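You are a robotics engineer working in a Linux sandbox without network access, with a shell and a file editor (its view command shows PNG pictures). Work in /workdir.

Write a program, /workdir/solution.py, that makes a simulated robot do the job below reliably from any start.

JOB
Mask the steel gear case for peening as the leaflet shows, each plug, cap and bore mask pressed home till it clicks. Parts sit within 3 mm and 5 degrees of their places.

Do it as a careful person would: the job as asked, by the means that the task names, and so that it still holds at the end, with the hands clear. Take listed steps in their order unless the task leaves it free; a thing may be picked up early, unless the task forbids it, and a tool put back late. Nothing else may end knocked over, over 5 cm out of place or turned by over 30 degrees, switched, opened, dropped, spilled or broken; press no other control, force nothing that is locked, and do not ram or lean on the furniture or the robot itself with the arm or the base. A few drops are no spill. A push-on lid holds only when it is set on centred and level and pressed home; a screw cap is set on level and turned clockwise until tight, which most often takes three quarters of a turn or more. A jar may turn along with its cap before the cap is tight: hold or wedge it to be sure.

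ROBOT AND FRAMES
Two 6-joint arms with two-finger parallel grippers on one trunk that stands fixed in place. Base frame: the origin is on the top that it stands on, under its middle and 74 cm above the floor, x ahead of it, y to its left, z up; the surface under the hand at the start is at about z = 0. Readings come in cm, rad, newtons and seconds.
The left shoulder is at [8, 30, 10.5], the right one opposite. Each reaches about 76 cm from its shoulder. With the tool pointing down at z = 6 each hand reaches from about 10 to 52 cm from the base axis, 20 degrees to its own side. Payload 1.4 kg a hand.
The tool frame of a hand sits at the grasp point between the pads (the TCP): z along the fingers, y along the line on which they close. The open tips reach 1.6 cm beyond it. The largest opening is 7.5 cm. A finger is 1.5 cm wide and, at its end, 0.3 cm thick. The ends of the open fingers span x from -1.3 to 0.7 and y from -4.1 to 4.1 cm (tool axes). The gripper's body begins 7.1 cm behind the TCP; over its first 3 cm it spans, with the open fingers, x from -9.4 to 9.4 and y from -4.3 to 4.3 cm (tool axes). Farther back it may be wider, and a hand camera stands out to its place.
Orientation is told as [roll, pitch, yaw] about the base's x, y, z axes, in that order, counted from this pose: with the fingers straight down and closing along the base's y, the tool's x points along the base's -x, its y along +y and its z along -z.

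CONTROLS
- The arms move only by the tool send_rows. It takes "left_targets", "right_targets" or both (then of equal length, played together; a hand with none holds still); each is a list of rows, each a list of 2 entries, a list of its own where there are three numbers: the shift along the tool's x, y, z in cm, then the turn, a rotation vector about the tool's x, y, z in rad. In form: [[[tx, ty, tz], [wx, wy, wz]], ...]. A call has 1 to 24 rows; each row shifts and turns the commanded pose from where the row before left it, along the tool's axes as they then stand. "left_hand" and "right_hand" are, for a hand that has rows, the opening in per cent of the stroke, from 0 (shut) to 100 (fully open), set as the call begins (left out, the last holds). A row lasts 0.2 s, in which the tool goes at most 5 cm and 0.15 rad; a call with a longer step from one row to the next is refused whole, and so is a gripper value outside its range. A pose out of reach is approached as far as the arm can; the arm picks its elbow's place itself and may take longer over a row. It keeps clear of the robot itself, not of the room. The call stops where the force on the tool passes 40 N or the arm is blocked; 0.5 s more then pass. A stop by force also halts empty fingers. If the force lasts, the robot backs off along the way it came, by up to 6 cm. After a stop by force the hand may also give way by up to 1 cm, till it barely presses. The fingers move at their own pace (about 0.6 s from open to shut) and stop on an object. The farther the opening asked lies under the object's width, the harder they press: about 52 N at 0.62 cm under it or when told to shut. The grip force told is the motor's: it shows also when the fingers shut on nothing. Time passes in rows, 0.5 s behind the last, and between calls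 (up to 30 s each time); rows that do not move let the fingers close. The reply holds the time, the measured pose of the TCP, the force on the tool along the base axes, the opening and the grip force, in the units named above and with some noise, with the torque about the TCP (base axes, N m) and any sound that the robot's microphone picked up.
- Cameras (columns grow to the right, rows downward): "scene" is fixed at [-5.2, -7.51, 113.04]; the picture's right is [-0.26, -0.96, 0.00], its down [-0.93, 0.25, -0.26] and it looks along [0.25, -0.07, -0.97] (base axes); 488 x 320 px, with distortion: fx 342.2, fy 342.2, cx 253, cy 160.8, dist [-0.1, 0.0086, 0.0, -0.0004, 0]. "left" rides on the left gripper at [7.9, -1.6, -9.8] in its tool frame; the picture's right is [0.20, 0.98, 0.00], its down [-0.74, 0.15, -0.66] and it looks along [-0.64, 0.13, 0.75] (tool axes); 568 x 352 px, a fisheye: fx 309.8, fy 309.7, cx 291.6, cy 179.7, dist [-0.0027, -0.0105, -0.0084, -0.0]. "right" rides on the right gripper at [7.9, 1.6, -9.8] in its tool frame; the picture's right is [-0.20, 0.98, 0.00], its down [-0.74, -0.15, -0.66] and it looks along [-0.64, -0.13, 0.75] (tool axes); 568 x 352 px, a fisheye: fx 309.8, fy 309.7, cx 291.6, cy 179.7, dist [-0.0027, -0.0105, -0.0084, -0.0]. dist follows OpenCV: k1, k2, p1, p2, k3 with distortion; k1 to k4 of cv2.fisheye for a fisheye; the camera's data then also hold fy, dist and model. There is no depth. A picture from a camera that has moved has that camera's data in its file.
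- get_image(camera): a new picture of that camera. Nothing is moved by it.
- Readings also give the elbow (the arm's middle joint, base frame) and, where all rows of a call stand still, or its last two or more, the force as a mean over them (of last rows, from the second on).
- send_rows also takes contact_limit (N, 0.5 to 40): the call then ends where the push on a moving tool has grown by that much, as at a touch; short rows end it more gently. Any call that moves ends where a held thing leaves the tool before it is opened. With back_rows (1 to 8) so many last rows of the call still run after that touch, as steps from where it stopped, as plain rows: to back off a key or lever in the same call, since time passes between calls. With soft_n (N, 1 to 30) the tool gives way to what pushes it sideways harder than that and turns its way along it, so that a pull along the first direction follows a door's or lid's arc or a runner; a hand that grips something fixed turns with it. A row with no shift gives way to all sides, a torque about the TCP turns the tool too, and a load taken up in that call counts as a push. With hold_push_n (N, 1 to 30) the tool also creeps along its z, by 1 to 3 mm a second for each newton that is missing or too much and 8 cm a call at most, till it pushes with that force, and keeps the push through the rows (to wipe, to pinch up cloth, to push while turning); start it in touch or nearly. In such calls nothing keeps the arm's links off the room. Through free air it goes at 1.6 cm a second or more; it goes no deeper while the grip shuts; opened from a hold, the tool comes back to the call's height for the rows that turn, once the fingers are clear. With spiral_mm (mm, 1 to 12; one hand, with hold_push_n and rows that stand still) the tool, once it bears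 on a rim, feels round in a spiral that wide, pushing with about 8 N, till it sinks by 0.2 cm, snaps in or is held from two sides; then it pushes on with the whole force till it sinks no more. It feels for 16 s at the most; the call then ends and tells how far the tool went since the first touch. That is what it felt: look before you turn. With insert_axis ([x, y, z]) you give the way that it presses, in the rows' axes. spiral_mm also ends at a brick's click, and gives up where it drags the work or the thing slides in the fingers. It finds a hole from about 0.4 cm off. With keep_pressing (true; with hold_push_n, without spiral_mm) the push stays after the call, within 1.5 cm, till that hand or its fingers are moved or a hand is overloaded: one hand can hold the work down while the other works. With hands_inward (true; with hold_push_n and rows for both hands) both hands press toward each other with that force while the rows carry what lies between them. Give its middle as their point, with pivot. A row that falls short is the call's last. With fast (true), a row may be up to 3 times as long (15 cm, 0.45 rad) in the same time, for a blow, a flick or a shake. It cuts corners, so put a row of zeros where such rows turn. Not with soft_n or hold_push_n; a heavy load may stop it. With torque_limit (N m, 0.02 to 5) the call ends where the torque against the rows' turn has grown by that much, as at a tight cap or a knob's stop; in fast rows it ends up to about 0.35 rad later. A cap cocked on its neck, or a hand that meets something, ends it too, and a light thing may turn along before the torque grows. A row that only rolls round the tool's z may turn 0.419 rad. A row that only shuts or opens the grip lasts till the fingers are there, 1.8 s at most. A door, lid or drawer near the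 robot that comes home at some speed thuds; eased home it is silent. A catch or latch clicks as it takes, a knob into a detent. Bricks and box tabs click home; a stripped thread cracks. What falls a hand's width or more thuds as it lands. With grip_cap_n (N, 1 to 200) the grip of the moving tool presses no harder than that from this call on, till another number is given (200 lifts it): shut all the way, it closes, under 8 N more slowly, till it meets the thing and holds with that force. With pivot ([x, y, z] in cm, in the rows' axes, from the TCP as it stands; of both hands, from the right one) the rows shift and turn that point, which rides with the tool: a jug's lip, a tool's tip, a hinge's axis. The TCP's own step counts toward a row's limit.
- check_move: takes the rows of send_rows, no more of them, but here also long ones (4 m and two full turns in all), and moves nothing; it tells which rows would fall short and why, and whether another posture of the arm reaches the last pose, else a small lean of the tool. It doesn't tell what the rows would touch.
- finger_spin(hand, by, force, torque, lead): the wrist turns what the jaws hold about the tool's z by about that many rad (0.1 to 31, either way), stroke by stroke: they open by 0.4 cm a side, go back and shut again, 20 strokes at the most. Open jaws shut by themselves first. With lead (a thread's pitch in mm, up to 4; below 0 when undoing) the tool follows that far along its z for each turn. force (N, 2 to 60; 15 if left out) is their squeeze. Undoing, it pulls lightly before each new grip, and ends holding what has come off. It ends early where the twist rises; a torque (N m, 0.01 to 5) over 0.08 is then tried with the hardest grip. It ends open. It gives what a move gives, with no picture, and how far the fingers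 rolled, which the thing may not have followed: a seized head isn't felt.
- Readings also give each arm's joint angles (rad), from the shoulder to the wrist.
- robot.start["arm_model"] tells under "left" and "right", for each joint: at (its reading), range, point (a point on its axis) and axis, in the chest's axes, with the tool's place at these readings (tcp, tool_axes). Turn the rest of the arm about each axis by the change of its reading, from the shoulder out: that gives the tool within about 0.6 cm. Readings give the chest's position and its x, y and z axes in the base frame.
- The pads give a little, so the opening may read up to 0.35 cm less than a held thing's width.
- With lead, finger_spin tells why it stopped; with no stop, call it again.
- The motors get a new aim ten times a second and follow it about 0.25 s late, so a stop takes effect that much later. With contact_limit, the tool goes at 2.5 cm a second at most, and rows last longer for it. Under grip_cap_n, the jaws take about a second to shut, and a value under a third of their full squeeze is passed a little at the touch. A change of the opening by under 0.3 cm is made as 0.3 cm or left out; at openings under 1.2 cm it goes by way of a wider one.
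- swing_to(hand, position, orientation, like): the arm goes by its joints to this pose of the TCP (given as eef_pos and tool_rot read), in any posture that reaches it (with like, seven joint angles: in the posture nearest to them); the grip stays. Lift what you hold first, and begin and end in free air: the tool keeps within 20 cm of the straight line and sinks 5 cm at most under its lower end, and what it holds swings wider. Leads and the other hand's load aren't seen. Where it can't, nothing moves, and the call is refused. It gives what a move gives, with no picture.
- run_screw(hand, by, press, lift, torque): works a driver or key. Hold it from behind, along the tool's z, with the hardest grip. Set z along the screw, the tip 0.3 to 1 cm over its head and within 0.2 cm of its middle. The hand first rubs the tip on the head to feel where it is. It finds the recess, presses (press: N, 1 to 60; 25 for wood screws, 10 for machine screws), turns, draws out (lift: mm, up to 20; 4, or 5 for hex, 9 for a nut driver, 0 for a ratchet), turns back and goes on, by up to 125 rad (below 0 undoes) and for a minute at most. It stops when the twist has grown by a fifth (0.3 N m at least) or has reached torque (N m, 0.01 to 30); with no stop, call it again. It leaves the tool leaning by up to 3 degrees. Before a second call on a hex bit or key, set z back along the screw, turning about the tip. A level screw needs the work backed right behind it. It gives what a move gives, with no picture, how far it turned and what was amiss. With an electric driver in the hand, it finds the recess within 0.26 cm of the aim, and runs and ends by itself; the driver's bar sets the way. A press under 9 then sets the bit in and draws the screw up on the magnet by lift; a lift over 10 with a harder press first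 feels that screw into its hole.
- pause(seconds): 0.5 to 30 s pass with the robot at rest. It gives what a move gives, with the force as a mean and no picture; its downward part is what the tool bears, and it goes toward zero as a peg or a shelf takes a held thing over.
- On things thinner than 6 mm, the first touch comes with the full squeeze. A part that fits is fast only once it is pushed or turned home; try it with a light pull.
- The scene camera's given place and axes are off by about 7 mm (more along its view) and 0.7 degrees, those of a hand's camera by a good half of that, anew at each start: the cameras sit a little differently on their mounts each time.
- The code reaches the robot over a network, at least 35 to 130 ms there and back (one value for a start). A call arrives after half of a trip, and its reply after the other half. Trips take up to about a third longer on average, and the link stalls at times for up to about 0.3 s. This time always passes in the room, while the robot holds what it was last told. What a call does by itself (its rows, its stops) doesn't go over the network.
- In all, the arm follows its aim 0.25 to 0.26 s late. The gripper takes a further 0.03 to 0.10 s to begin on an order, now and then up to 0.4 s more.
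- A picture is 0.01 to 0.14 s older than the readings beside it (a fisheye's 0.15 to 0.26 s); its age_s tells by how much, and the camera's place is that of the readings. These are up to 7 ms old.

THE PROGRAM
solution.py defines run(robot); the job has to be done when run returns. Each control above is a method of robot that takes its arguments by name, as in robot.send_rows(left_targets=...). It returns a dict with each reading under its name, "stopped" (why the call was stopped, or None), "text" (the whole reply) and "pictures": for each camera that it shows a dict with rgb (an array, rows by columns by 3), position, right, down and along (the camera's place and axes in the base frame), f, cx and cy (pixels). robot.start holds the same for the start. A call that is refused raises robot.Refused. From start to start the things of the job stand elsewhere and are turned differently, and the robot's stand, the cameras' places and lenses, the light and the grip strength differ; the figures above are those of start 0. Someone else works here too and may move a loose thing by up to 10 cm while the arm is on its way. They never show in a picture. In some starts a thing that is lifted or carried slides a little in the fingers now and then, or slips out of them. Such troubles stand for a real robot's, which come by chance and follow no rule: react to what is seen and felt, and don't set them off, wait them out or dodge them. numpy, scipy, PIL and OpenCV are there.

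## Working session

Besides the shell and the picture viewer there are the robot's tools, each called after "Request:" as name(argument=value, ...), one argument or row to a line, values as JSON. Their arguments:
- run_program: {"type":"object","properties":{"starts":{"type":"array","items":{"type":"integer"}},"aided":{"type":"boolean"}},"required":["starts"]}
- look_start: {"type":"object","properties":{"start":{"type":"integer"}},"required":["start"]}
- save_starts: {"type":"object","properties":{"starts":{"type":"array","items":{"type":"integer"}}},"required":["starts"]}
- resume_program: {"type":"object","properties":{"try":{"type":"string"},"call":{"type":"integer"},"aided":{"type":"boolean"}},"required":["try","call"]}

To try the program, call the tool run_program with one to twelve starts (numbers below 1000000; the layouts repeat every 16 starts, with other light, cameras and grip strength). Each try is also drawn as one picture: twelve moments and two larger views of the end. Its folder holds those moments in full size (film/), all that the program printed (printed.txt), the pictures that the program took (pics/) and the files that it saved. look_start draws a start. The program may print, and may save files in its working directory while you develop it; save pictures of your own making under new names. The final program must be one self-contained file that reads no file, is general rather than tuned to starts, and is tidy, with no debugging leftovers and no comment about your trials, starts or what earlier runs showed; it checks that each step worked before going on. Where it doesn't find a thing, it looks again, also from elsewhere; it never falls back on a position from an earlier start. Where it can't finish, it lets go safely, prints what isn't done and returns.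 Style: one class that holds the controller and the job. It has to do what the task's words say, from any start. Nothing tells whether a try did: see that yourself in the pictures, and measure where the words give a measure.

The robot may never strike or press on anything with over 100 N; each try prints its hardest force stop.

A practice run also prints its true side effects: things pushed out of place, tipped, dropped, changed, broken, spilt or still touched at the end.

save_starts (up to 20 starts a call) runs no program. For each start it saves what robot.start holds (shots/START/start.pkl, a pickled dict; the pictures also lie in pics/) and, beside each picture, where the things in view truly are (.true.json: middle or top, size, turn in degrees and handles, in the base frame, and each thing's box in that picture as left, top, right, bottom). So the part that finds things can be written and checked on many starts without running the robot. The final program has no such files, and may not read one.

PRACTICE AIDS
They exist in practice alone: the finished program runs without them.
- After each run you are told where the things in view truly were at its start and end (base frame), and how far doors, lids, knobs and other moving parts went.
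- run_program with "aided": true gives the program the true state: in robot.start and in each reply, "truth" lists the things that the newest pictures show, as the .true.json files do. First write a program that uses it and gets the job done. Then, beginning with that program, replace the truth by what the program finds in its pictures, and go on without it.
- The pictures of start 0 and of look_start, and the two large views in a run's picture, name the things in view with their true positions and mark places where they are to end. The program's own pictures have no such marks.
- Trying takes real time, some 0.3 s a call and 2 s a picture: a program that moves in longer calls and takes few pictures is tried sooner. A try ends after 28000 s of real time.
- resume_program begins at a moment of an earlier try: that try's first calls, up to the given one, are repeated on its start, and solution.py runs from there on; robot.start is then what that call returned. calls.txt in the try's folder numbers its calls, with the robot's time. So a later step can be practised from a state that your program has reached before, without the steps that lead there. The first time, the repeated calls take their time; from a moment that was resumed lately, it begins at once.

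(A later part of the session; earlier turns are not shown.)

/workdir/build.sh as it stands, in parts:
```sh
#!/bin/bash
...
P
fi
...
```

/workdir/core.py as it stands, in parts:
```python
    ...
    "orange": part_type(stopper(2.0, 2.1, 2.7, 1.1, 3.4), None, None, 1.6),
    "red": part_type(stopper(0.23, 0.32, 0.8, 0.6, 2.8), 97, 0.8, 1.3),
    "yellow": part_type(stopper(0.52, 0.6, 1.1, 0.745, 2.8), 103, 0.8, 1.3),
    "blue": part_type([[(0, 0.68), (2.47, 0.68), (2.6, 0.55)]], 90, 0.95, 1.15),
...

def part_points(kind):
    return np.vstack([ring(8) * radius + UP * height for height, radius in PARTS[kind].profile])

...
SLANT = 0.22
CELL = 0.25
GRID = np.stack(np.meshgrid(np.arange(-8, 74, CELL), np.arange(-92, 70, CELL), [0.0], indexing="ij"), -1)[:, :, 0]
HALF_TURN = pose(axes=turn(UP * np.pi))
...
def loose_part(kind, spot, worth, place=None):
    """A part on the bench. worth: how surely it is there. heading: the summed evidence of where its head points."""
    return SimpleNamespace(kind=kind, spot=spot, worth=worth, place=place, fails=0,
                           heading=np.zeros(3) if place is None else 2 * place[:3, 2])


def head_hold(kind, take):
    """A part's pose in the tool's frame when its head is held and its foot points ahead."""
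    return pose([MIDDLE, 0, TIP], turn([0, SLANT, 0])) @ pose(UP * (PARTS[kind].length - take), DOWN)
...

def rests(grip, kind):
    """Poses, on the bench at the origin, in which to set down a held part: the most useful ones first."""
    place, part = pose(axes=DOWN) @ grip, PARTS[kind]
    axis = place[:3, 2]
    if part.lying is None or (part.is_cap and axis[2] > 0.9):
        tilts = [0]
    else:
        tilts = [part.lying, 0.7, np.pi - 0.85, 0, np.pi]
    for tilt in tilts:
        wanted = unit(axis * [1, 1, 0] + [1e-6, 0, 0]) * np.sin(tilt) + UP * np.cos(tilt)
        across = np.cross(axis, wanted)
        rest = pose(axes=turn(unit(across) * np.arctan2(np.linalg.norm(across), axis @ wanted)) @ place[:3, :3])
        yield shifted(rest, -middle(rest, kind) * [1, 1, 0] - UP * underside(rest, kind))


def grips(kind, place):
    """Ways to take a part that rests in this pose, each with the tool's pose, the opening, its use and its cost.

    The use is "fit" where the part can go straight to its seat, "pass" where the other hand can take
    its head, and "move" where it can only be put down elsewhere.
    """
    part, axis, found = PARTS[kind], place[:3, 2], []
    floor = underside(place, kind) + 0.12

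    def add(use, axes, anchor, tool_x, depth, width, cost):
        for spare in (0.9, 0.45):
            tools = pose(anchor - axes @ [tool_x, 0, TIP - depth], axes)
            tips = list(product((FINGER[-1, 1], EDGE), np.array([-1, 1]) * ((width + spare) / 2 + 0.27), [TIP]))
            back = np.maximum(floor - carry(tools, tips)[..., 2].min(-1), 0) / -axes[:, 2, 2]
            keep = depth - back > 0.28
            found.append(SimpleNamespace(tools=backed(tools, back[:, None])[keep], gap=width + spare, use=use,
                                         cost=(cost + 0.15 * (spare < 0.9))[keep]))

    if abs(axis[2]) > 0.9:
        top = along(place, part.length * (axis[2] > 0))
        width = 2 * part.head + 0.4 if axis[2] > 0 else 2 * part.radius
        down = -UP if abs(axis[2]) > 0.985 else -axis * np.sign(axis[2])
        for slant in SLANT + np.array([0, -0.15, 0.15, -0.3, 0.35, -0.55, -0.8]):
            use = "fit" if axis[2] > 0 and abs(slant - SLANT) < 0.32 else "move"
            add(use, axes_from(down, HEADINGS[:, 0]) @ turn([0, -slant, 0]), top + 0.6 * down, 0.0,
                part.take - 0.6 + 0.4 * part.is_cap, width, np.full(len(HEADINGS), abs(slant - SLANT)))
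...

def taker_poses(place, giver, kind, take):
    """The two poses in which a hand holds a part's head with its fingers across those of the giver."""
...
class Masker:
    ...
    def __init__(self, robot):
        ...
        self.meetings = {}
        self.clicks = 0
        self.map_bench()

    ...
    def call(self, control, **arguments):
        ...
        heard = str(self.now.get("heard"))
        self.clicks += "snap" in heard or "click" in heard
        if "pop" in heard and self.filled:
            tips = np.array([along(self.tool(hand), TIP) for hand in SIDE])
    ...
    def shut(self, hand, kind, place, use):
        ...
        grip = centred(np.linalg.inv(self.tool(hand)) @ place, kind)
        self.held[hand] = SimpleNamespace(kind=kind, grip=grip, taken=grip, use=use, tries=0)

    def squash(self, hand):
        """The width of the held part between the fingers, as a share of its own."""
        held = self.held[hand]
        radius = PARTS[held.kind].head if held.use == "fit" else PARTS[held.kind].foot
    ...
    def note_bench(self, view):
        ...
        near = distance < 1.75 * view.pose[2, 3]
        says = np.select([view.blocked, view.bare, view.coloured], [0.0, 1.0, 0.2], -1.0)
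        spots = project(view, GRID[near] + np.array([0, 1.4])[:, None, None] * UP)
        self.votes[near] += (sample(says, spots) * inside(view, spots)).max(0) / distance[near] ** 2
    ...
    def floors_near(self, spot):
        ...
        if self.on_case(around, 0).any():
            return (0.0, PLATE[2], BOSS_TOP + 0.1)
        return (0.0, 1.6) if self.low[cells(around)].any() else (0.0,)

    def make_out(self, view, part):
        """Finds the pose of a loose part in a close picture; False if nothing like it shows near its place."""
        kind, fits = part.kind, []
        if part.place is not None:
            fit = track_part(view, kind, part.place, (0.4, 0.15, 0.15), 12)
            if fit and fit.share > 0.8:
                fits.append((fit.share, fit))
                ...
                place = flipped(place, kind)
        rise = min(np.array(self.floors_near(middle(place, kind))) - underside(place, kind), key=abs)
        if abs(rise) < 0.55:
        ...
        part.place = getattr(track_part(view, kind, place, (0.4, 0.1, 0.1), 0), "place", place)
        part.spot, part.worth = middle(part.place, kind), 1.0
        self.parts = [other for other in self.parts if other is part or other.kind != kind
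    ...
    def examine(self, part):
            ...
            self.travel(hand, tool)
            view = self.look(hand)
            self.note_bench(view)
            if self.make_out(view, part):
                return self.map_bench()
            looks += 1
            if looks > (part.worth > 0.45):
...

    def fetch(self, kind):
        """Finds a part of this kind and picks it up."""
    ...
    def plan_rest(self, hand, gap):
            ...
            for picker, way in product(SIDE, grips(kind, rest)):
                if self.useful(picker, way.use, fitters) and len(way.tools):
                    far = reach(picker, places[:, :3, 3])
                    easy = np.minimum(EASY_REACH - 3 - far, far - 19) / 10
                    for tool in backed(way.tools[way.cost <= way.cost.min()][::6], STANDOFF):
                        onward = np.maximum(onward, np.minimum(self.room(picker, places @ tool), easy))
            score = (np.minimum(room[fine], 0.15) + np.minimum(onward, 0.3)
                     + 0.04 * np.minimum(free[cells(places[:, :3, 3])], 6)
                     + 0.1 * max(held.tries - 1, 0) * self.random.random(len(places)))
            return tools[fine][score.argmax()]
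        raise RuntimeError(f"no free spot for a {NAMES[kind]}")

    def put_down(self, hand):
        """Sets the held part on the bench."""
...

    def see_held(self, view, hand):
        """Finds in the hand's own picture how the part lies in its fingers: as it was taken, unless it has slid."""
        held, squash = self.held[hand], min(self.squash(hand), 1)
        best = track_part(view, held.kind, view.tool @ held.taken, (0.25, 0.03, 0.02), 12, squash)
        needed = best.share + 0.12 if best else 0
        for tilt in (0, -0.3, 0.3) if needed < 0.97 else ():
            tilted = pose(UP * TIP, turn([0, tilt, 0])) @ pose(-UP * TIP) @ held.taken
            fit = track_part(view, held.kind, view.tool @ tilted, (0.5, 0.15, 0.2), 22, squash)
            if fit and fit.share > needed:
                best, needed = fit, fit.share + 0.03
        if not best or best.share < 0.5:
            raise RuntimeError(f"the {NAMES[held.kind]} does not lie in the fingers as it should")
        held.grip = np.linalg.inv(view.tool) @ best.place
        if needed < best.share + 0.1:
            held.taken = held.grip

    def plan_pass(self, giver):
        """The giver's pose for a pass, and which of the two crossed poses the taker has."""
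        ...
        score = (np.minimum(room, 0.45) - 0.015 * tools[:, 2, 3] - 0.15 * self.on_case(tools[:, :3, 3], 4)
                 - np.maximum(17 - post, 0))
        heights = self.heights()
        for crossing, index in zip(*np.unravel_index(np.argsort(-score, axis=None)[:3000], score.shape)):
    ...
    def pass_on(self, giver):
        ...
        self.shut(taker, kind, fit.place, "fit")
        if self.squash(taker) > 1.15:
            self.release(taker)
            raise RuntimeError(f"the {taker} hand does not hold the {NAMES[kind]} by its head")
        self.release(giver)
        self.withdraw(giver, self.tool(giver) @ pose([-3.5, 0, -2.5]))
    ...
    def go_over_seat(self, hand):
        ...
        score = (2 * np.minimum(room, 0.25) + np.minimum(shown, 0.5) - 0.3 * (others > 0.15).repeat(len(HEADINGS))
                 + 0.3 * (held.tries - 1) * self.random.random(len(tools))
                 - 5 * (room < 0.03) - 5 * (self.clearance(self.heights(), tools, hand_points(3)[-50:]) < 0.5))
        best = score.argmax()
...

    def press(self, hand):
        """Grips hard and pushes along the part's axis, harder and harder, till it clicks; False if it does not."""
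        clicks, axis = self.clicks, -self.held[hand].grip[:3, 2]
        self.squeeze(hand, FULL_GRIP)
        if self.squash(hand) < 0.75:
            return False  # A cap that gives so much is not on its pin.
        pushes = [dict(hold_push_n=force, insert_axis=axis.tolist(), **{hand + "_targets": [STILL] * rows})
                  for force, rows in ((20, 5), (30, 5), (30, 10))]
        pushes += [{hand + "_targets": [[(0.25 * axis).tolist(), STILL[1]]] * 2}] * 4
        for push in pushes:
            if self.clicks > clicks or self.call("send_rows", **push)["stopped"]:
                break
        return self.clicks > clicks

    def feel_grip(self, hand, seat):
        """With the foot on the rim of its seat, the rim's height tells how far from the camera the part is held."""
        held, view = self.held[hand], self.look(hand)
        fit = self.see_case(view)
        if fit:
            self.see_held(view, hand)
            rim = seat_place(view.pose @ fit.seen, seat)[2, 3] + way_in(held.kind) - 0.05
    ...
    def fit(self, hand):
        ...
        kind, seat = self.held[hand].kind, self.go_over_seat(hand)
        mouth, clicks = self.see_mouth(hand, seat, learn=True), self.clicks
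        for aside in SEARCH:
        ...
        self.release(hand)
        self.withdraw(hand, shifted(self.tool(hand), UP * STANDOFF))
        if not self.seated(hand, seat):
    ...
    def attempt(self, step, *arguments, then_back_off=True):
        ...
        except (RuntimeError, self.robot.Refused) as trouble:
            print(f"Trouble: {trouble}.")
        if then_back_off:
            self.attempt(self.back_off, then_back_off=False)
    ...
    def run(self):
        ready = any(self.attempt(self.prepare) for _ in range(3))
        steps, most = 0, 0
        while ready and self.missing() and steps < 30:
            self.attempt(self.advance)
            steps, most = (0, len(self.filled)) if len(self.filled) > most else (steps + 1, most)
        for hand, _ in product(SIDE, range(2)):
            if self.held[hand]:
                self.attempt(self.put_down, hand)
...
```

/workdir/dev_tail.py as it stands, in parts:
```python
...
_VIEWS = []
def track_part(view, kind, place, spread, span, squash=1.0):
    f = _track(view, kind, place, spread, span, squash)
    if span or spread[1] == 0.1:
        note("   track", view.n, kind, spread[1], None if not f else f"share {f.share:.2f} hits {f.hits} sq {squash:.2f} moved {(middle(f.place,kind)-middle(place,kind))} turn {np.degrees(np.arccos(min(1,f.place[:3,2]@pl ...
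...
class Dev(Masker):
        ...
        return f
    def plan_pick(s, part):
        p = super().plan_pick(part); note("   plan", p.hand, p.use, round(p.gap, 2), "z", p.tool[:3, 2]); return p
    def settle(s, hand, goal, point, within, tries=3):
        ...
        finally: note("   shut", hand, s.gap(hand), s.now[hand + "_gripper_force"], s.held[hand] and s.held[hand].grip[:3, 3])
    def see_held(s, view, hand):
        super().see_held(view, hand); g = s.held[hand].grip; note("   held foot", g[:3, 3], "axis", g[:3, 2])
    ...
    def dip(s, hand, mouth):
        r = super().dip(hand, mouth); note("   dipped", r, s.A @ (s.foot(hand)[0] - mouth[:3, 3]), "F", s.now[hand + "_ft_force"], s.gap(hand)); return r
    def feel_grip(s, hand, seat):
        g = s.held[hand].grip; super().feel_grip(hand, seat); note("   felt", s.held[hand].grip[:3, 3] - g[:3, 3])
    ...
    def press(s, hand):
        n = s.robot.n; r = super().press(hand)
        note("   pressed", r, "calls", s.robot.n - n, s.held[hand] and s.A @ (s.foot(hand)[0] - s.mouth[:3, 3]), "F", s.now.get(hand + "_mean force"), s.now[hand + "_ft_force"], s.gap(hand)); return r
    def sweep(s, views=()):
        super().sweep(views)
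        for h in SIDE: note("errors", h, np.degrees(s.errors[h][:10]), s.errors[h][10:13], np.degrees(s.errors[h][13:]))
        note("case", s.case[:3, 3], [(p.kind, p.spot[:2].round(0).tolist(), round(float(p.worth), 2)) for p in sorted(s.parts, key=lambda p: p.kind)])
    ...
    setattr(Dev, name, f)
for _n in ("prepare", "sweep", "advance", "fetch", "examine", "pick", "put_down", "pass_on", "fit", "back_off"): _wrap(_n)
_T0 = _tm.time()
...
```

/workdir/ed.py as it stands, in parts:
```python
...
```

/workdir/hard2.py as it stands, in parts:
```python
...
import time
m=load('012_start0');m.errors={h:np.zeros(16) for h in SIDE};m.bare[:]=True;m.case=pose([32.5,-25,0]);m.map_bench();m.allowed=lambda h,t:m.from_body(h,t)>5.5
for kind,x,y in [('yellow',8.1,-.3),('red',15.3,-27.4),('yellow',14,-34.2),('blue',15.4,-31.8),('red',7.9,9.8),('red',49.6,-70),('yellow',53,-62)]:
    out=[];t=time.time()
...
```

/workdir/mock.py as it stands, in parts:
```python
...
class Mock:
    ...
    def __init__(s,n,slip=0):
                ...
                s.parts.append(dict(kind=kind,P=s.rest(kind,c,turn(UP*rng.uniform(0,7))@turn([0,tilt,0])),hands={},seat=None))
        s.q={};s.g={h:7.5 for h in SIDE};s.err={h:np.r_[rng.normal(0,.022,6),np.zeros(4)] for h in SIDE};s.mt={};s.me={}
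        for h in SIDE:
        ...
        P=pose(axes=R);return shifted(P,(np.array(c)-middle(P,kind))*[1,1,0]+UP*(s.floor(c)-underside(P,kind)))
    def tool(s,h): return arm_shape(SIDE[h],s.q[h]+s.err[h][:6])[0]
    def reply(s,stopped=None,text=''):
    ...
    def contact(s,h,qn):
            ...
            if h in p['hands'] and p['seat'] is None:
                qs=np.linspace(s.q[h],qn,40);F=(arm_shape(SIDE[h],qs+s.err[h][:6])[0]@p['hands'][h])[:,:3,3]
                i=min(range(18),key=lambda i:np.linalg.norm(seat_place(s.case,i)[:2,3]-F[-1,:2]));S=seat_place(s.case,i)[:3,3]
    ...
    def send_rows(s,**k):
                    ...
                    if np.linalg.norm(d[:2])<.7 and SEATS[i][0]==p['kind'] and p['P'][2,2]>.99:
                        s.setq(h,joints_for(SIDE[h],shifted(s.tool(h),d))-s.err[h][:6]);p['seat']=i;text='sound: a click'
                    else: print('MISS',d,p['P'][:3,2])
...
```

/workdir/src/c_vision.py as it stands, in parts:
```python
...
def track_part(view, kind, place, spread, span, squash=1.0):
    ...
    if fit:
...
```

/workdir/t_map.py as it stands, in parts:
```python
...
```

View /workdir/tmp/a.png

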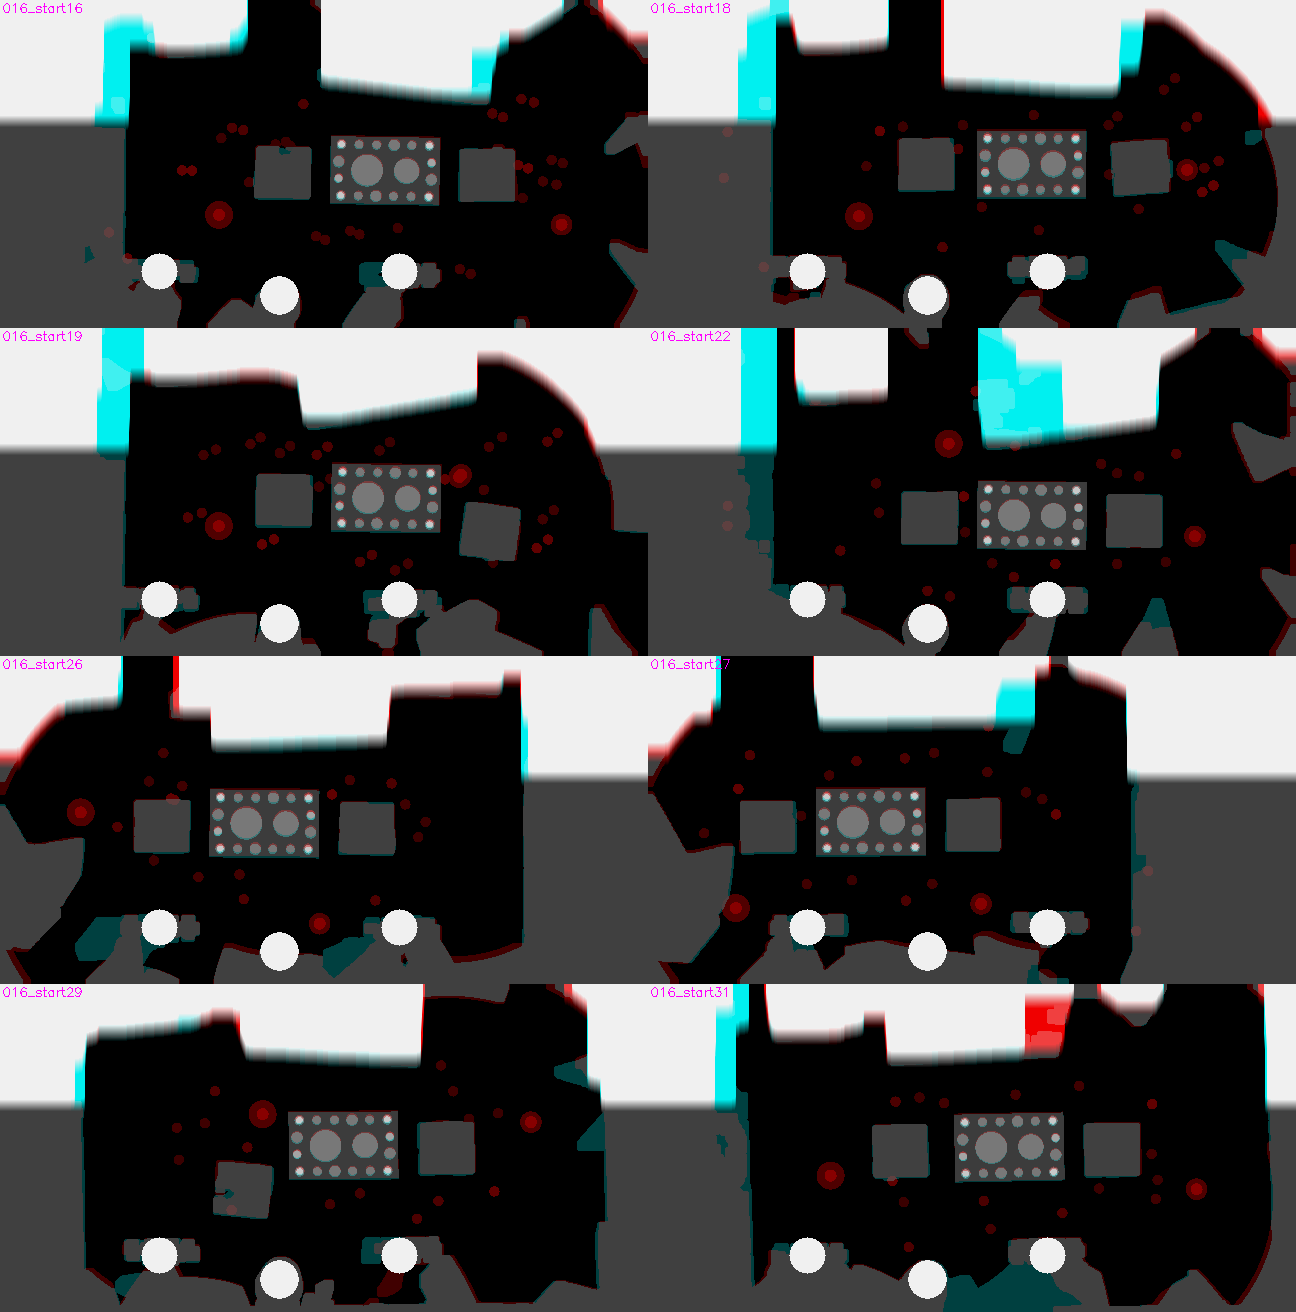

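```bash
cd /workdir && cat > t_map2.py <<'E'
from rep import *
d='016_start31';m=load(d); notes=open(f'runs/{d}/notes.txt').read().split('\n')
end=int([l for l in notes if ' fetch ' in l][0][1:].split()[0]);ims=[]
P=np.array([[x,y,0] for x in (56,58,60,62,64,66) for y in (-26,-29,-32)],float)
for i in pics(m):
    if i<end:
        v=view(m,i);b=m.votes.copy();m.note_bench(v);dv=(m.votes-b)[cells(P)]*1e3
        if abs(dv).sum()>0:
            print(i,dv)
            a=v.rgb.copy();a[v.bare]=a[v.bare]*[0.3,1,1]
            for u in project(v,P): cv2.circle(a,tuple(int(x) for x in u),2,(255,0,0),-1)
            ims+=[label(a,str(i))]
sheet(ims,2)
E
python3 t_map2.py
```

```text
13 [-0.7   0.    0.   -0.65  0.    0.   -0.6   0.    0.   -0.55  0.    0.    0.    0.    0.    0.    0.    0.  ]
16 [-1.22 -1.21 -1.17 -1.13 -1.12 -1.09  0.35 -0.42 -1.   -0.84  0.19 -0.93  0.18  0.18 -0.   -0.81  0.16 -0.79]
62 [ 0.   -0.46 -0.46  0.   -0.43 -0.43  0.   -0.41 -0.4   0.    0.    0.    0.    0.    0.    0.    0.    0.  ]
```

View /workdir/tmp/a.png

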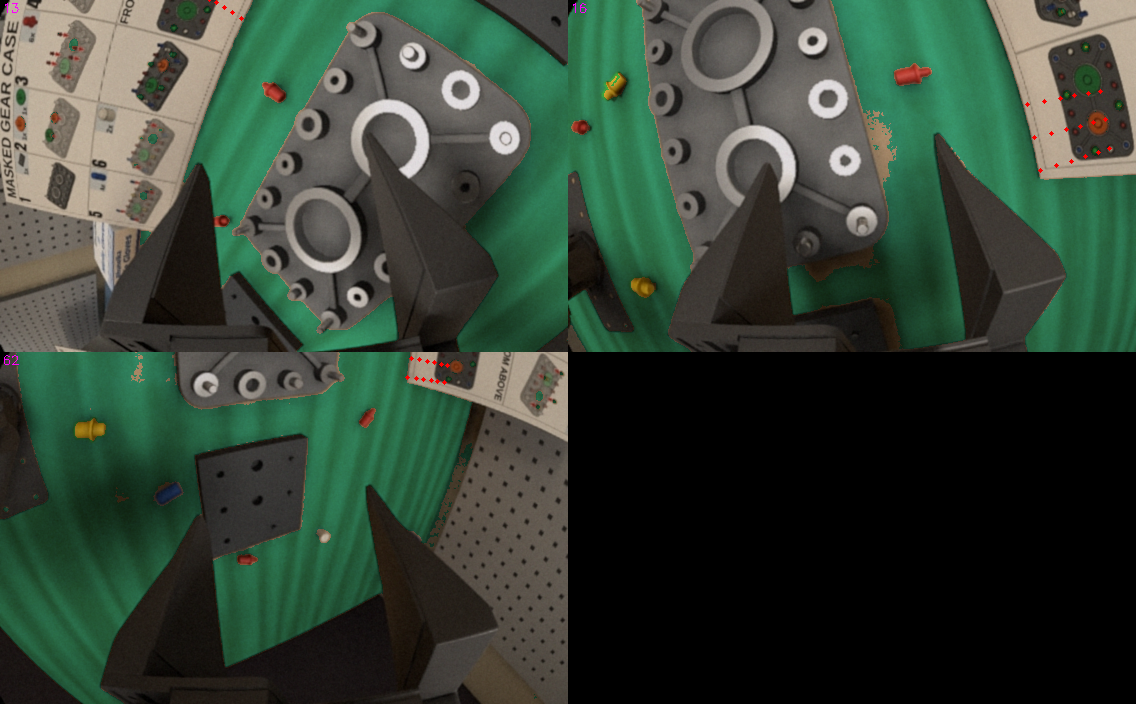

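```bash
cd /workdir && cat > e4.py <<'E'
from ed import *
sub('e','''        says = np.select([view.blocked, view.bare, view.coloured], [0.0, 1.0, 0.2], -1.0)
''','''        says = 2.0 * view.bare - 1
        says = np.where(view.coloured, near_mean(says, ~(view.coloured | view.blocked)), says) * ~view.blocked
''')
E
python3 e4.py && ./build.sh dev && python3 t_map.py 016_start{16,22,29,31}
```

```text
(no output)
```

View /workdir/tmp/a.png

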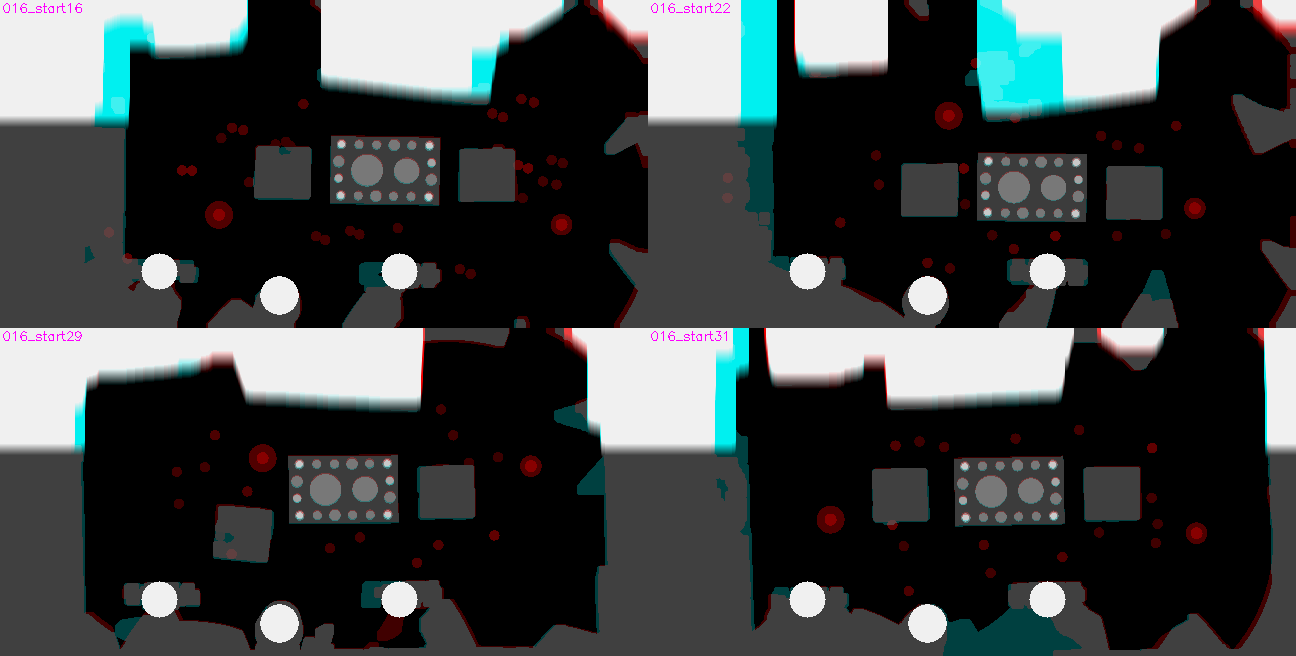

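```bash
cd /workdir && cat > t_gap.py <<'E'
import re,glob,collections,numpy as np
G=collections.defaultdict(list)
for f in glob.glob('runs/016*/notes.txt'):
    kind=use=None
    for l in open(f):
        if '] fetch' in l: kind=l.split()[-1]
        if l.startswith('   plan'): use=l.split()[2]
        if '] pass_on' in l: use='take'
        if l.startswith('   shut'): G[kind,use].append(float(l.split()[2]))
for k in sorted(G): print(k,np.sort(G[k]).round(2).tolist())
E
python3 t_gap.py | cut -c1-330
```

```text
('blue', 'move') [0.68, 0.68, 0.7, 0.7, 0.72, 0.72, 0.72, 0.72, 0.81, 0.85, 0.86, 0.88, 0.89, 0.91, 0.92, 0.92, 0.93, 0.94, 0.95, 0.96, 0.96, 0.96, 0.96, 0.99, 0.99, 0.99, 0.99, 0.99, 0.99, 0.99, 0.99, 0.99, 0.99, 1.0, 1.01, 1.01, 1.01, 1.03, 1.04, 1.2, 2.18, 2.26]
('blue', 'pass') [0.82, 0.91, 0.92, 0.92, 0.93, 0.94, 0.94, 0.95, 0.96, 0.96, 0.98, 0.99, 0.99, 0.99, 0.99, 0.99, 1.0, 1.01, 1.02, 1.06, 1.07]
('blue', 'take') [1.03, 1.06, 1.09, 1.1, 1.16, 1.17, 1.19, 1.19, 1.19, 1.2, 1.21, 1.22, 1.22, 1.24, 1.26, 1.29]
('green', 'fit') [1.86, 1.87, 1.9, 1.91, 1.91, 1.91, 1.92]
('green', 'move') [1.85, 1.86, 1.86, 1.87, 1.87, 1.87, 1.87, 1.9, 1.91, 1.91, 1.93, 1.93, 1.93, 1.94, 1.94, 1.95]
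('orange', 'fit') [2.04, 2.04, 2.05, 2.05, 2.05, 2.06, 2.1]
('red', 'move') [0.0, 0.53, 0.53, 0.53, 0.54, 0.54, 0.54, 0.54, 0.54, 0.54, 0.54, 0.54, 0.54, 0.54, 0.54, 0.54, 0.54, 0.54, 0.54, 0.54, 0.55, 1.02, 1.04, 1.04, 1.05, 1.05, 1.06, 1.07, 1.07, 1.1, 1.43, 1.45, 1.46, 1.46, 1.47, 1.47, 1.47, 1.47, 2.7, 2.72]
('red', 'pass') [0.5, 0.52, 0.52, 0.52, 0.52, 0.53, 0.53, 0.53, 0.53, 0.53, 0.53, 0.53, 0.53, 0.53, 0.54, 0.54, 0.54, 0.54, 0.54, 0.54, 0.54, 0.54, 0.54, 0.54, 0.54, 0.54, 0.54, 0.54, 0.54, 0.54, 0.55, 0.55, 0.55, 0.55, 0.55, 0.55, 0.56, 1.46]
('red', 'take') [0.0, 0.0, 1.02, 1.02, 1.02, 1.02, 1.02, 1.04, 1.04, 1.04, 1.04, 1.05, 1.05, 1.05, 1.05, 1.05, 1.06, 1.06, 1.06, 1.06, 1.06, 1.07, 1.07, 1.08, 1.08, 1.09, 1.09, 1.1, 1.1, 1.1, 1.12, 1.12, 1.16, 1.2, 1.22, 1.22, 1.25, 1.25, 1.26, 1.29, 1.36, 1.45, 1.45, 1.45, 1.46, 1.46, 1.48, 1.49, 1.5]
('white', 'fit') [1.02, 1.09, 1.1, 1.16, 1.2]
('white', 'move') [1.02]
('white', 'pass') [1.09]
('white', 'take') [1.5]
('yellow', 'move') [1.04, 1.04, 1.04, 1.04, 1.04, 1.04, 1.04, 1.04, 1.04, 1.04, 1.04, 1.04, 1.08, 1.09, 1.33, 1.34, 1.35, 1.36, 1.37, 1.37, 1.38, 1.99, 2.01, 2.28, 2.79]
('yellow', 'pass') [0.0, 1.02, 1.02, 1.02, 1.04, 1.04, 1.04, 1.04, 1.05, 1.06, 1.06, 1.06, 1.08, 1.09, 1.09, 1.09, 1.09, 1.09, 1.1, 1.1, 1.97, 2.02, 2.04]
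('yellow', 'take') [0.0, 1.35, 1.36, 1.36, 1.37, 1.38, 1.38, 1.38, 1.38, 1.39, 1.39, 1.39, 1.39, 1.39, 1.39, 1.39, 1.42, 1.5, 1.51, 1.52, 1.59, 2.06, 2.06]
```

```bash
cd /workdir && cat > e5.py <<'E'
from ed import *
# hinge
sub('c','''def track_part(view, kind, place, spread, span, squash=1.0):
    """Fits a part whose pose is roughly known. Spread: the doubt in cm across and along the view and in rad."""
''','''def track_part(view, kind, place, spread, span, squash=1.0, hinge=None):
    """Fits a part whose pose is roughly known, after searching so many pixels (span) round it.

    Spread is the doubt in cm across and along the view, and in rad: about the hinge alone, if one is given.
    """
''')
sub('c','''    fit = fit_edges(view, seen, edges, strength, (4, 3, 2, 2), to_middle.T''','''    if hinge is not None:
        hinge = hinge @ place[:3, :3]
        stiffness[3:, 3:] = 2500 * np.eye(3) + np.outer(hinge, hinge) * (spread[2] ** -2 - 2500)
    fit = fit_edges(view, seen, edges, strength, (4, 3, 2, 2), to_middle.T''')
sub('b','''def part_points(kind):''','''def tilted(place, kind, tilt):
    """A part's pose when it is tipped about its middle till its axis has this angle to the vertical."""
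    axis = place[:3, 2]
    across = unit(np.cross(UP, axis + [1e-6, 0, 0]))
    axes = turn(across * (tilt - np.arccos(np.clip(axis[2], -1, 1)))) @ place[:3, :3]
    return pose(middle(place, kind) - axes[:, 2] * PARTS[kind].length / 2, axes)


def part_points(kind):''')
between('d','def rests(','def taker_poses(','''def rests(grip, kind):
    """Poses, on the bench at the origin, in which to set down a held part: the most useful ones first."""
    place, part = pose(axes=DOWN) @ grip, PARTS[kind]
    stands = part.lying is None or (part.is_cap and place[2, 2] > 0.85)
    for tilt in [0] if stands else [part.lying, 0.7, np.pi - 0.85, 0, np.pi]:
        rest = tilted(place, kind, tilt)
        yield shifted(rest, -middle(rest, kind) * [1, 1, 0] - UP * underside(rest, kind))


def grips(kind, place):
    """Ways to take a part that rests in this pose, each with the tool's poses, the opening, its use and its costs.

    The use is "fit" where the part can go straight to its seat, "pass" where the other hand can take
    its head, and "move" where it can only be put down elsewhere.
    """
    part, axis, found = PARTS[kind], place[:3, 2], []
    floor = underside(place, kind) + 0.12

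    def add(use, axes, anchor, tool_x, depth, width, cost, fine=True):
        """The anchor comes to lie at tool_x and so deep in the fingers, or less where a tip would meet the floor."""
        for spare in (0.9, 0.45):
            tools = pose(anchor - axes @ [tool_x, 0, TIP - depth], axes)
            tips = list(product((FINGER[-1, 1], EDGE), np.array([-1, 1]) * ((width + spare) / 2 + 0.27), [TIP]))
            back = np.maximum(floor - carry(tools, tips)[..., 2].min(-1), 0) / -axes[:, 2, 2]
            shallow = np.maximum(back + 0.28 - depth, 0)
            keep = fine & (shallow <= (0.4 if use == "move" else 0))
            if keep.any():
                found.append(SimpleNamespace(tools=backed(tools, back[:, None])[keep], gap=width + spare, use=use,
                                             cost=(cost + 0.15 * (spare < 0.9) + 1.5 * shallow)[keep]))

    if abs(axis[2]) > 0.9:
        top = along(place, part.length * (axis[2] > 0))
        width = 2 * part.head + 0.4 if axis[2] > 0 else 2 * part.radius
        down = -UP if abs(axis[2]) > 0.985 else -axis * np.sign(axis[2])
        for extra, cant in product((0, -0.15, 0.15, -0.3, 0.35, -0.55, -0.8), (0, -0.25, 0.25, -0.48, 0.48)):
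            use = "fit" if axis[2] > 0 and abs(extra) < 0.32 and not cant else "move"
            axes = axes_from(down, HEADINGS[:, 0]) @ turn([cant, 0, 0]) @ turn([0, -SLANT - extra, 0])
            add(use, axes, top + 0.6 * down, 0.0, part.take - 0.6 + 0.4 * part.is_cap, width + abs(cant),
                abs(extra) + abs(cant))
        return found
    level = unit(axis * [1, 1, 0])
    leans, cants = np.array(list(product(np.arange(-0.75, 0.76, 0.125), CANTS))).T
    leaning = turn(cants[:, None] * [1, 0, 0]) @ turn(leans[:, None] * [0, 1, 0])
    cost, width = 0.2 * np.abs(leans) + 0.6 * np.abs(cants), 2 * part.radius
    for sign in (1, -1):
        axes = axes_from(-UP, sign * level) @ leaning
        ahead = sign * np.arcsin(axes[:, :, 2] @ axis)
        if part.is_cap:
            clear, over = (ahead > -0.12) & (ahead < 0.8), 0 * ahead
            add("move", axes, middle(place, kind), 0.0, 0.75, width, cost)
        else:
            # A plug is taken by its flange, or with the fingers' straight edges clear of it however they lean.
            clear, over = (ahead > -0.2) & (ahead < 0.45), np.maximum(0.6 * ahead, -0.85 * part.radius * ahead)
            add("move", axes, along(place, 1.1), -0.1, 0.75, width, cost + 0.2)
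        if sign > 0:
            add("pass", axes, along(place, part.give - over[:, None]), EDGE, 0.75 if part.is_cap else 0.6, width,
                cost + over, clear & (np.abs(cants) < 0.35))
        elif not part.is_cap:
            add("move", axes, along(place, 1.65 + over[:, None]), EDGE, 0.6, width, cost + 0.5 * over, over < 0.3)
        for angle in np.radians([20, 35, 70, 90, 110, 145, 160]):
            across = part.length * np.sin(angle) + 2 * part.head * abs(np.cos(angle)) + 0.3
            add("move", axes_from(-UP, sign * turn(UP * angle) @ level) @ leaning, middle(place, kind),
                0.0, 0.75, across, cost + 0.3 + 0.3 * abs(np.sin(2 * angle)))
    return found


''')
sub('d','''CELL = 0.25
''','''# By so much one finger may stand lower than the other.
CANTS = (0, -0.1, 0.1, -0.2, 0.2, -0.3, 0.3, -0.42, 0.42, -0.55, 0.55)
CELL = 0.25
''')
sub('b','97, 0.8, 1.3','97, 0.76, 1.3'); sub('b','103, 0.8, 1.3','103, 0.76, 1.3')
sub('d','''    """A part on the bench. worth: how surely it is there. heading: the summed evidence of where its head points."""
    return SimpleNamespace(kind=kind, spot=spot, worth=worth, place=place, fails=0,
''','''    """A part on the bench.

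    worth: how surely it is there. heading: the summed evidence of where its head points.
    fails: how often taking it has failed. planned: the tool's pose that was planned, by that count.
    """
    return SimpleNamespace(kind=kind, spot=spot, worth=worth, place=place, fails=0, planned={},
''')
# clicks
sub('e','        self.clicks = 0\n','        self.clicked = False\n        self.stuck = 0\n')
sub('e','''        self.clicks += "snap" in heard or "click" in heard
''','''        self.clicked = "pop" not in heard and (self.clicked or "snap" in heard or "click" in heard)
''')
between('e','    def press(self','    def feel_grip(','''    def press(self, hand):
        """Grips hard and pushes straight down, harder and harder, till the part clicks."""
        self.squeeze(hand, FULL_GRIP)
        if self.squash(hand) < 0.75:
            return  # A cap that gives so much is not on its pin.
        down = -UP @ self.tool(hand)[:3, :3]
        pushes = [dict(hold_push_n=force, insert_axis=down.tolist(), **{hand + "_targets": [STILL] * rows})
                  for force, rows in ((20, 5), (30, 5), (30, 10))]
        pushes += [{hand + "_targets": [[(0.25 * down).tolist(), STILL[1]]] * 2}] * 4
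        for push in pushes:
            if self.clicked or self.call("send_rows", **push)["stopped"]:
                break

    def loosen(self, hand):
        """Lets a plug that is partly in find its own line in the hole."""
        self.ease(hand)
        self.set_gap(hand, self.gap(hand) + 0.6)
        self.squeeze(hand, LIGHT_GRIP)

''')
between('e','        mouth, clicks = self.see_mouth','        self.withdraw(hand, shifted(self.tool(hand), UP * STANDOFF))','''        mouth, self.clicked, presses = self.see_mouth(hand, seat, learn=True), False, 0
        for aside in SEARCH:
            mouth = self.line_up(hand, seat, mouth, aside)
            entered = self.dip(hand, mouth)
            if entered and not self.clicked:
                if presses % 2 and not PARTS[kind].is_cap:
                    self.loosen(hand)
                self.press(hand)
                presses += 1
            if not self.clicked and (not entered or self.squash(hand) < 0.75):
                self.feel_grip(hand, seat)
            self.ease(hand)
            if not self.clicked:
                self.lower(hand, -HOVER - self.depth(hand, mouth))
            if self.clicked:
                break
            self.squeeze(hand, LIGHT_GRIP)
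        else:
            raise RuntimeError(f"the {NAMES[kind]} does not go into its seat")
        self.filled.add(seat)
        self.release(hand)
''')
# shut check
sub('e','''        self.held[hand] = SimpleNamespace(kind=kind, grip=grip, taken=grip, use=use, tries=0)
''','''        self.held[hand] = SimpleNamespace(kind=kind, grip=grip, taken=grip, use=use, tries=0)
        if use != "move" and self.squash(hand) > 1.15:
            self.release(hand)
            raise RuntimeError(f"the {hand} hand caught the {NAMES[kind]} askew")
''')
sub('e','''        if self.squash(taker) > 1.15:
            self.release(taker)
            raise RuntimeError(f"the {taker} hand does not hold the {NAMES[kind]} by its head")
''','')
# make_out
sub('e','return (0.0, PLATE[2], BOSS_TOP + 0.1)','return (0.0, PLATE[2], BOSS_TOP - 0.8, BOSS_TOP + 0.1)')
between('e','        rise = min(np.array(self.floors_near','        part.spot, part.worth = middle','''        part.place = self.at_rest(view, kind, place)
''')
sub('e','''    def make_out(self''','''    def at_rest(self, view, kind, place):
        """Refines a part's pose by taking it to stand or lie on one of the surfaces there, if it nearly does."""
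        tilt, hinge = np.arccos(np.clip(place[2, 2], -1, 1)), None
        resting = min((0, PARTS[kind].lying or 0, np.pi), key=lambda angle: abs(angle - tilt))
        if abs(resting - tilt) < 0.25:
            place, hinge = tilted(place, kind, resting), UP
        rise = min(np.array(self.floors_near(middle(place, kind))) - underside(place, kind), key=abs)
        if abs(rise) < 0.55:
            place = slid(view, place, middle(place, kind), rise)
        fit = track_part(view, kind, place, (0.4, 0.1, 0.1), 0, hinge=hinge)
        return fit.place if fit else place

    def make_out(self''')
between('e','    def see_held(','    def plan_pass(','''    def see_held(self, view, hand):
        """Finds in the hand's own picture how the part lies in its fingers: as it was taken, unless it has slid."""
        held, squash = self.held[hand], min(self.squash(hand), 1)
        best = firm = track_part(view, held.kind, view.tool @ held.taken, (0.25, 0.03, 0.02), 12, squash)
        to_beat = firm.share + 0.12 if firm else 0
        for tilt in (0, -0.3, 0.3) if to_beat < 0.97 else ():
            place = view.tool @ pose(UP * TIP, turn([0, tilt, 0])) @ pose(-UP * TIP) @ held.taken
            fit = track_part(view, held.kind, place, (0.5, 0.15, 0.2), 22, squash, view.tool[:3, 1])
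            if fit and fit.share > to_beat:
                best, to_beat = fit, fit.share + 0.03
        if not best or best.share < 0.35:
            raise RuntimeError(f"the {NAMES[held.kind]} does not lie in the fingers as it should")
        held.grip = np.linalg.inv(view.tool) @ best.place
        if best is not firm:
            held.taken = held.grip

''')
between('e','    def plan_pick(','    def fetch(','''    def chance(self, count, tries=0):
        """What to add to the scores of so many choices, so that a step that keeps failing is done another way."""
        return min(0.15 * tries + 0.05 * max(self.stuck - 7, 0), 0.6) * self.random.random(count)

    def rate_grips(self, hand, part, way, heights):
        """How good it is to take a part in each of the tool poses of one way."""
        tools = way.tools
        room = np.minimum(self.room(hand, tools), self.room(hand, backed(tools, STANDOFF)))
        fine = room > 0.04
        for by in (0, 1.5):
            fine[fine] = self.clearance(heights, backed(tools[fine], by), hand_points(way.gap)) >= 0
        score = np.where(fine, 2 * np.minimum(room, 0.2) - way.cost, -np.inf)
        distance = from_body(tools[fine])
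        score[fine] += 0.1 * np.minimum(distance, 8) + 0.5 * np.minimum(distance - 5, 0)
        for count, failed in part.planned.items():
            if count < part.fails:
                score -= 0.4 * np.exp(-((tools - failed)[:, :3, :3] ** 2).sum((1, 2)) / 0.25)
        return score

    def plan_pick(self, part, near=None):
        """The best grip for a part that is free, in reach and allowed; one that leads to its seat, if there is one.

        With near, the hand that is already over the part, it is a grip for that hand and close to where it is.
        """
        fitters, ways = self.fitters(part.kind), grips(part.kind, part.place)
        for careful in (True, False):
            heights, plans, scores = self.heights(part, careful), [], []
            heights -= np.clip(heights[cells(part.spot)] - underside(part.place, part.kind), 0, 0.6)
            for hand, way in product([near] if near else SIDE, ways):
                score, useful = self.rate_grips(hand, part, way, heights), self.useful(hand, way.use, fitters)
                easy = part.fails < 2 and (way.use == "fit" or reach(hand, part.spot) < EASY_REACH - 6 * part.fails)
                score += (1.0 if easy else -0.4) if useful else -0.3 * (way.use == "pass")
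                change = step_between(self.tool(hand), backed(way.tools, STANDOFF)) / ([3.0] * 3 + [0.5] * 3)
                score -= (0.5 if near else 0.1) * np.minimum(np.linalg.norm(change, axis=1), 1.5)
                scores.append(score if near else score + self.chance(len(score), part.fails))
                plans += [SimpleNamespace(hand=hand, tool=tool, gap=way.gap, use=way.use if useful else "move")
                          for tool in way.tools]
            for index in ranked(np.concatenate(scores), 60):
                plan = plans[index]
                if all(self.allowed(plan.hand, backed(plan.tool, by)) for by in (-0.3, STANDOFF)):
                    part.planned[part.fails] = plan.tool
                    return plan
        raise RuntimeError(f"no way to take a {NAMES[part.kind]}")

    def pick(self, part):
        """Lifts a part, after a last look from just above it."""
        plan = self.plan_pick(part)
        hand = plan.hand
        for _ in range(4):
            above = backed(plan.tool, STANDOFF)
            self.set_gap(hand, plan.gap)
            self.travel(hand, above)
            if not self.make_out(self.look(hand), part):
                raise RuntimeError(f"lost sight of a {NAMES[part.kind]}")
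            plan = self.plan_pick(part, hand)
            change = step_between(above, backed(plan.tool, STANDOFF))
            if np.linalg.norm(change[:3]) < 1.6 and np.linalg.norm(change[3:]) < 0.35:
                break
        else:
            raise RuntimeError(f"a {NAMES[part.kind]} shows differently in each picture")
        place, part.place, part.heading = part.place, None, part.heading / 4
        goal = shifted(plan.tool, -UP * 0.2 * (plan.use == "move"))
        self.set_gap(hand, plan.gap)
        self.glide(hand, backed(goal, 1.6))
        if not self.glide(hand, goal, contact_limit=15) and plan.use != "move":
            self.settle(hand, goal, UP * TIP, np.array([0.12, 0.2, 0.25]), 2)
        if np.linalg.norm((along(self.tool(hand), TIP) - along(plan.tool, TIP)) / [0.6, 0.6, 0.5]) > 1:
            raise RuntimeError(f"the fingers do not get down to a {NAMES[part.kind]}")
        self.shut(hand, part.kind, place, plan.use)
        self.forget(part)
        self.withdraw(hand, shifted(backed(self.tool(hand), 1.5), UP * 2.5))

''')
sub('e','''            view = self.look(hand)
            self.note_bench(view)
            if self.make_out(view, part):
                return self.map_bench()
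''','''            if self.make_out(self.look(hand), part):
                return
''')
sub('e','''        kind, fits = part.kind, []
        if part.place is not None:''','''        kind, fits = part.kind, []
        self.note_bench(view)
        self.map_bench()
        if part.place is not None:''')
sub('e','''                if self.useful(picker, way.use, fitters) and len(way.tools):
''','''                if self.useful(picker, way.use, fitters):
''')
sub('e','''                        onward = np.maximum(onward, np.minimum(self.room(picker, places @ tool), easy))
''','''                        limits = self.room(picker, places @ tool), (from_body(places @ tool) - 7) / 20, easy
                        onward = np.maximum(onward, np.min(limits, 0))
''')
sub('e','''            score = (np.minimum(room[fine], 0.15) + np.minimum(onward, 0.3)
                     + 0.04 * np.minimum(free[cells(places[:, :3, 3])], 6)
                     + 0.1 * max(held.tries - 1, 0) * self.random.random(len(places)))
            return tools[fine][score.argmax()]
''','''            score = (np.minimum(room[fine], 0.15) + np.minimum(onward, 0.3)
                     + 0.04 * np.minimum(free[cells(places[:, :3, 3])], 6)
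                     + 0.5 * self.chance(len(places), max(held.tries - 1, 0)))
            for tool in tools[fine][ranked(score, 10)]:
                if self.allowed(hand, tool):
                    return tool
''')
sub('e','''                 + 0.3 * (held.tries - 1) * self.random.random(len(tools))
''','''                 + 2 * self.chance(len(tools), held.tries - 1)
''')
sub('e','''                 - np.maximum(17 - post, 0))
''','''                 - np.maximum(17 - post, 0) + 0.3 * self.chance(room.shape, held.tries - 1))
''')
sub('e','''        steps, most = 0, 0
        while ready and self.missing() and steps < 30:
            self.attempt(self.advance)
            steps, most = (0, len(self.filled)) if len(self.filled) > most else (steps + 1, most)
''','''        most = 0
        while ready and self.missing() and self.stuck < 40:
            self.attempt(self.advance)
            self.stuck = 0 if len(self.filled) > most else self.stuck + 1
            most = max(most, len(self.filled))
''')
sub('e','''            print(f"Trouble: {trouble}.")
''','''            if str(trouble) != self.last_trouble:
                print(f"Trouble: {trouble}.")
            self.last_trouble = str(trouble)
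''')
sub('e','        self.stuck = 0\n        self.map','        self.stuck = 0\n        self.last_trouble = None\n        self.map')
E
python3 e5.py && python3 - <<'E'
s=open('/workdir/dev_tail.py').read()
s=s.replace('def track_part(view, kind, place, spread, span, squash=1.0):\n    f = _track(view, kind, place, spread, span, squash)','def track_part(view, kind, place, spread, span, squash=1.0, hinge=None):\n    f = _track(view, kind, place, spread, span, squash, hinge)')
s=s.replace('def plan_pick(s, part):\n        p = super().plan_pick(part); note("   plan", p.hand, p.use, round(p.gap, 2), "z", p.tool[:3, 2]); return p','def plan_pick(s, part, near=None):\n        n = s.robot.n; p = super().plan_pick(part, near); g = np.linalg.inv(p.tool) @ part.place; note("   plan", p.hand, p.use, round(p.gap, 2), "z", p.tool[:3, 2], "asks", s.robot.n - n, "foot", g[:3, 3], "axis", g[:3, 2]); return p')
s=s.replace('r = super().press(hand)\n        note("   pressed", r,','super().press(hand)\n        note("   pressed", s.clicked,').replace(', s.gap(hand)); return r\n    def sweep',', s.gap(hand))\n    def sweep')
s=s.replace('np.degrees(s.errors[h][13:]))','np.degrees(s.errors[h][13:16]), s.errors[h][16:18], np.degrees(s.errors[h][18:]))')
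s=s.replace('"fit", "back_off")','"fit", "back_off", "loosen")')
open('/workdir/dev_tail.py','w').write(s)
s=open('/workdir/mock.py').read()
s=s.replace("s.err={h:np.r_[rng.normal(0,.022,6),np.zeros(4)] for h in SIDE}","s.err={h:np.r_[rng.normal(0,.022,6),np.zeros(4)] for h in SIDE};s.E={h:np.r_[s.err[h][:6],USUAL_ERRORS[6:]] for h in SIDE}")
s=s.replace("def tool(s,h): return arm_shape(SIDE[h],s.q[h]+s.err[h][:6])[0]","def fk(s,h,q): return arm_foot(SIDE[h],s.E[h])@arm_shape(SIDE[h],q+joint_error(SIDE[h],q,s.E[h]))[0]\n    def tool(s,h): return s.fk(h,s.q[h])")
s=s.replace("(arm_shape(SIDE[h],qs+s.err[h][:6])[0]@p['hands'][h])","(s.fk(h,qs)@p['hands'][h])")
s=s.replace("joints_for(SIDE[h],shifted(s.tool(h),d))-s.err[h][:6]","joints_for(SIDE[h],np.linalg.inv(arm_foot(SIDE[h],s.E[h]))@shifted(s.tool(h),d))-joint_error(SIDE[h],s.q[h],s.E[h])")
open('/workdir/mock.py','w').write(s)
E
./build.sh dev && sed -i 's/m.errors={h:np.zeros(16) for h in SIDE};m.bare\[:\]=True/m.errors={h:USUAL_ERRORS for h in SIDE};m.votes[:]=1/; s/m.from_body(h,t)>5.5/from_body(t)>6.2/; s/^for kind,x,y in \[/for kind,x,y in [("red",12.2,-32.8),("yellow",11.8,-21.8),("red",6.6,-6),("blue",13,-33),/' hard2.py && python3 hard2.py
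```

```text
red 12.2 -32.8 NONE NONE rm2.1 rm2.1 NONE NONE NONE rm2.1 rm2.1 rm2.1 NONE NONE 0.37
yellow 11.8 -21.8 rm3.1 rm4.0 rm3.1 rm4.3 rm3.1 rm3.1 rm3.1 rm4.0 lm3.1 rm4.3 rm3.1 rm3.1 0.25
red 6.6 -6 rm3.3 lp2.5 lp2.5 rm2.5 rm2.5 rm2.5 rm2.5 lp2.5 rm2.5 rm3.3 rm4.0 rm2.5 0.23
blue 13 -33 NONE rm1.8 rm1.8 rm1.8 NONE NONE NONE rm1.8 rm1.8 rm1.8 NONE NONE 0.32
yellow 8.1 -0.3 rm3.1 lm4.0 lp3.1 lp3.1 lm3.1 rm4.0 rm4.0 lm4.0 rm3.1 lm3.1 lm3.1 rm4.0 0.25
red 15.3 -27.4 rm4.0 rm4.0 NONE rm2.5 rm2.5 rm3.8 rm4.0 rm4.0 NONE rm2.5 rm2.5 rm3.8 0.29
yellow 14 -34.2 rm4.3 rm3.1 rm3.1 rm3.1 rm4.3 rm4.0 rm4.3 rm3.1 rm3.1 rm3.1 rm4.3 rm4.0 0.24
blue 15.4 -31.8 rm3.8 NONE rm2.3 rm2.3 rm2.3 rm4.1 rm3.8 NONE rm2.3 rm2.3 rm2.3 rm4.1 0.27
red 7.9 9.8 lp2.5 lm2.5 lm4.0 lp2.5 lp2.5 lp2.5 lp2.5 lp2.5 lm4.0 lm2.5 lm2.5 lp2.5 0.25
red 49.6 -70 rm2.5 rm4.0 rm4.0 rm3.3 rm2.5 rm2.5 rm3.3 rm4.0 rm4.0 rm4.2 rm2.5 rm2.5 0.23
yellow 53 -62 rm3.1 rm3.1 rm3.1 rm3.1 rm3.1 rm3.1 rm3.1 rm3.1 rm3.1 rm3.1 rm3.1 rm3.1 0.23
```

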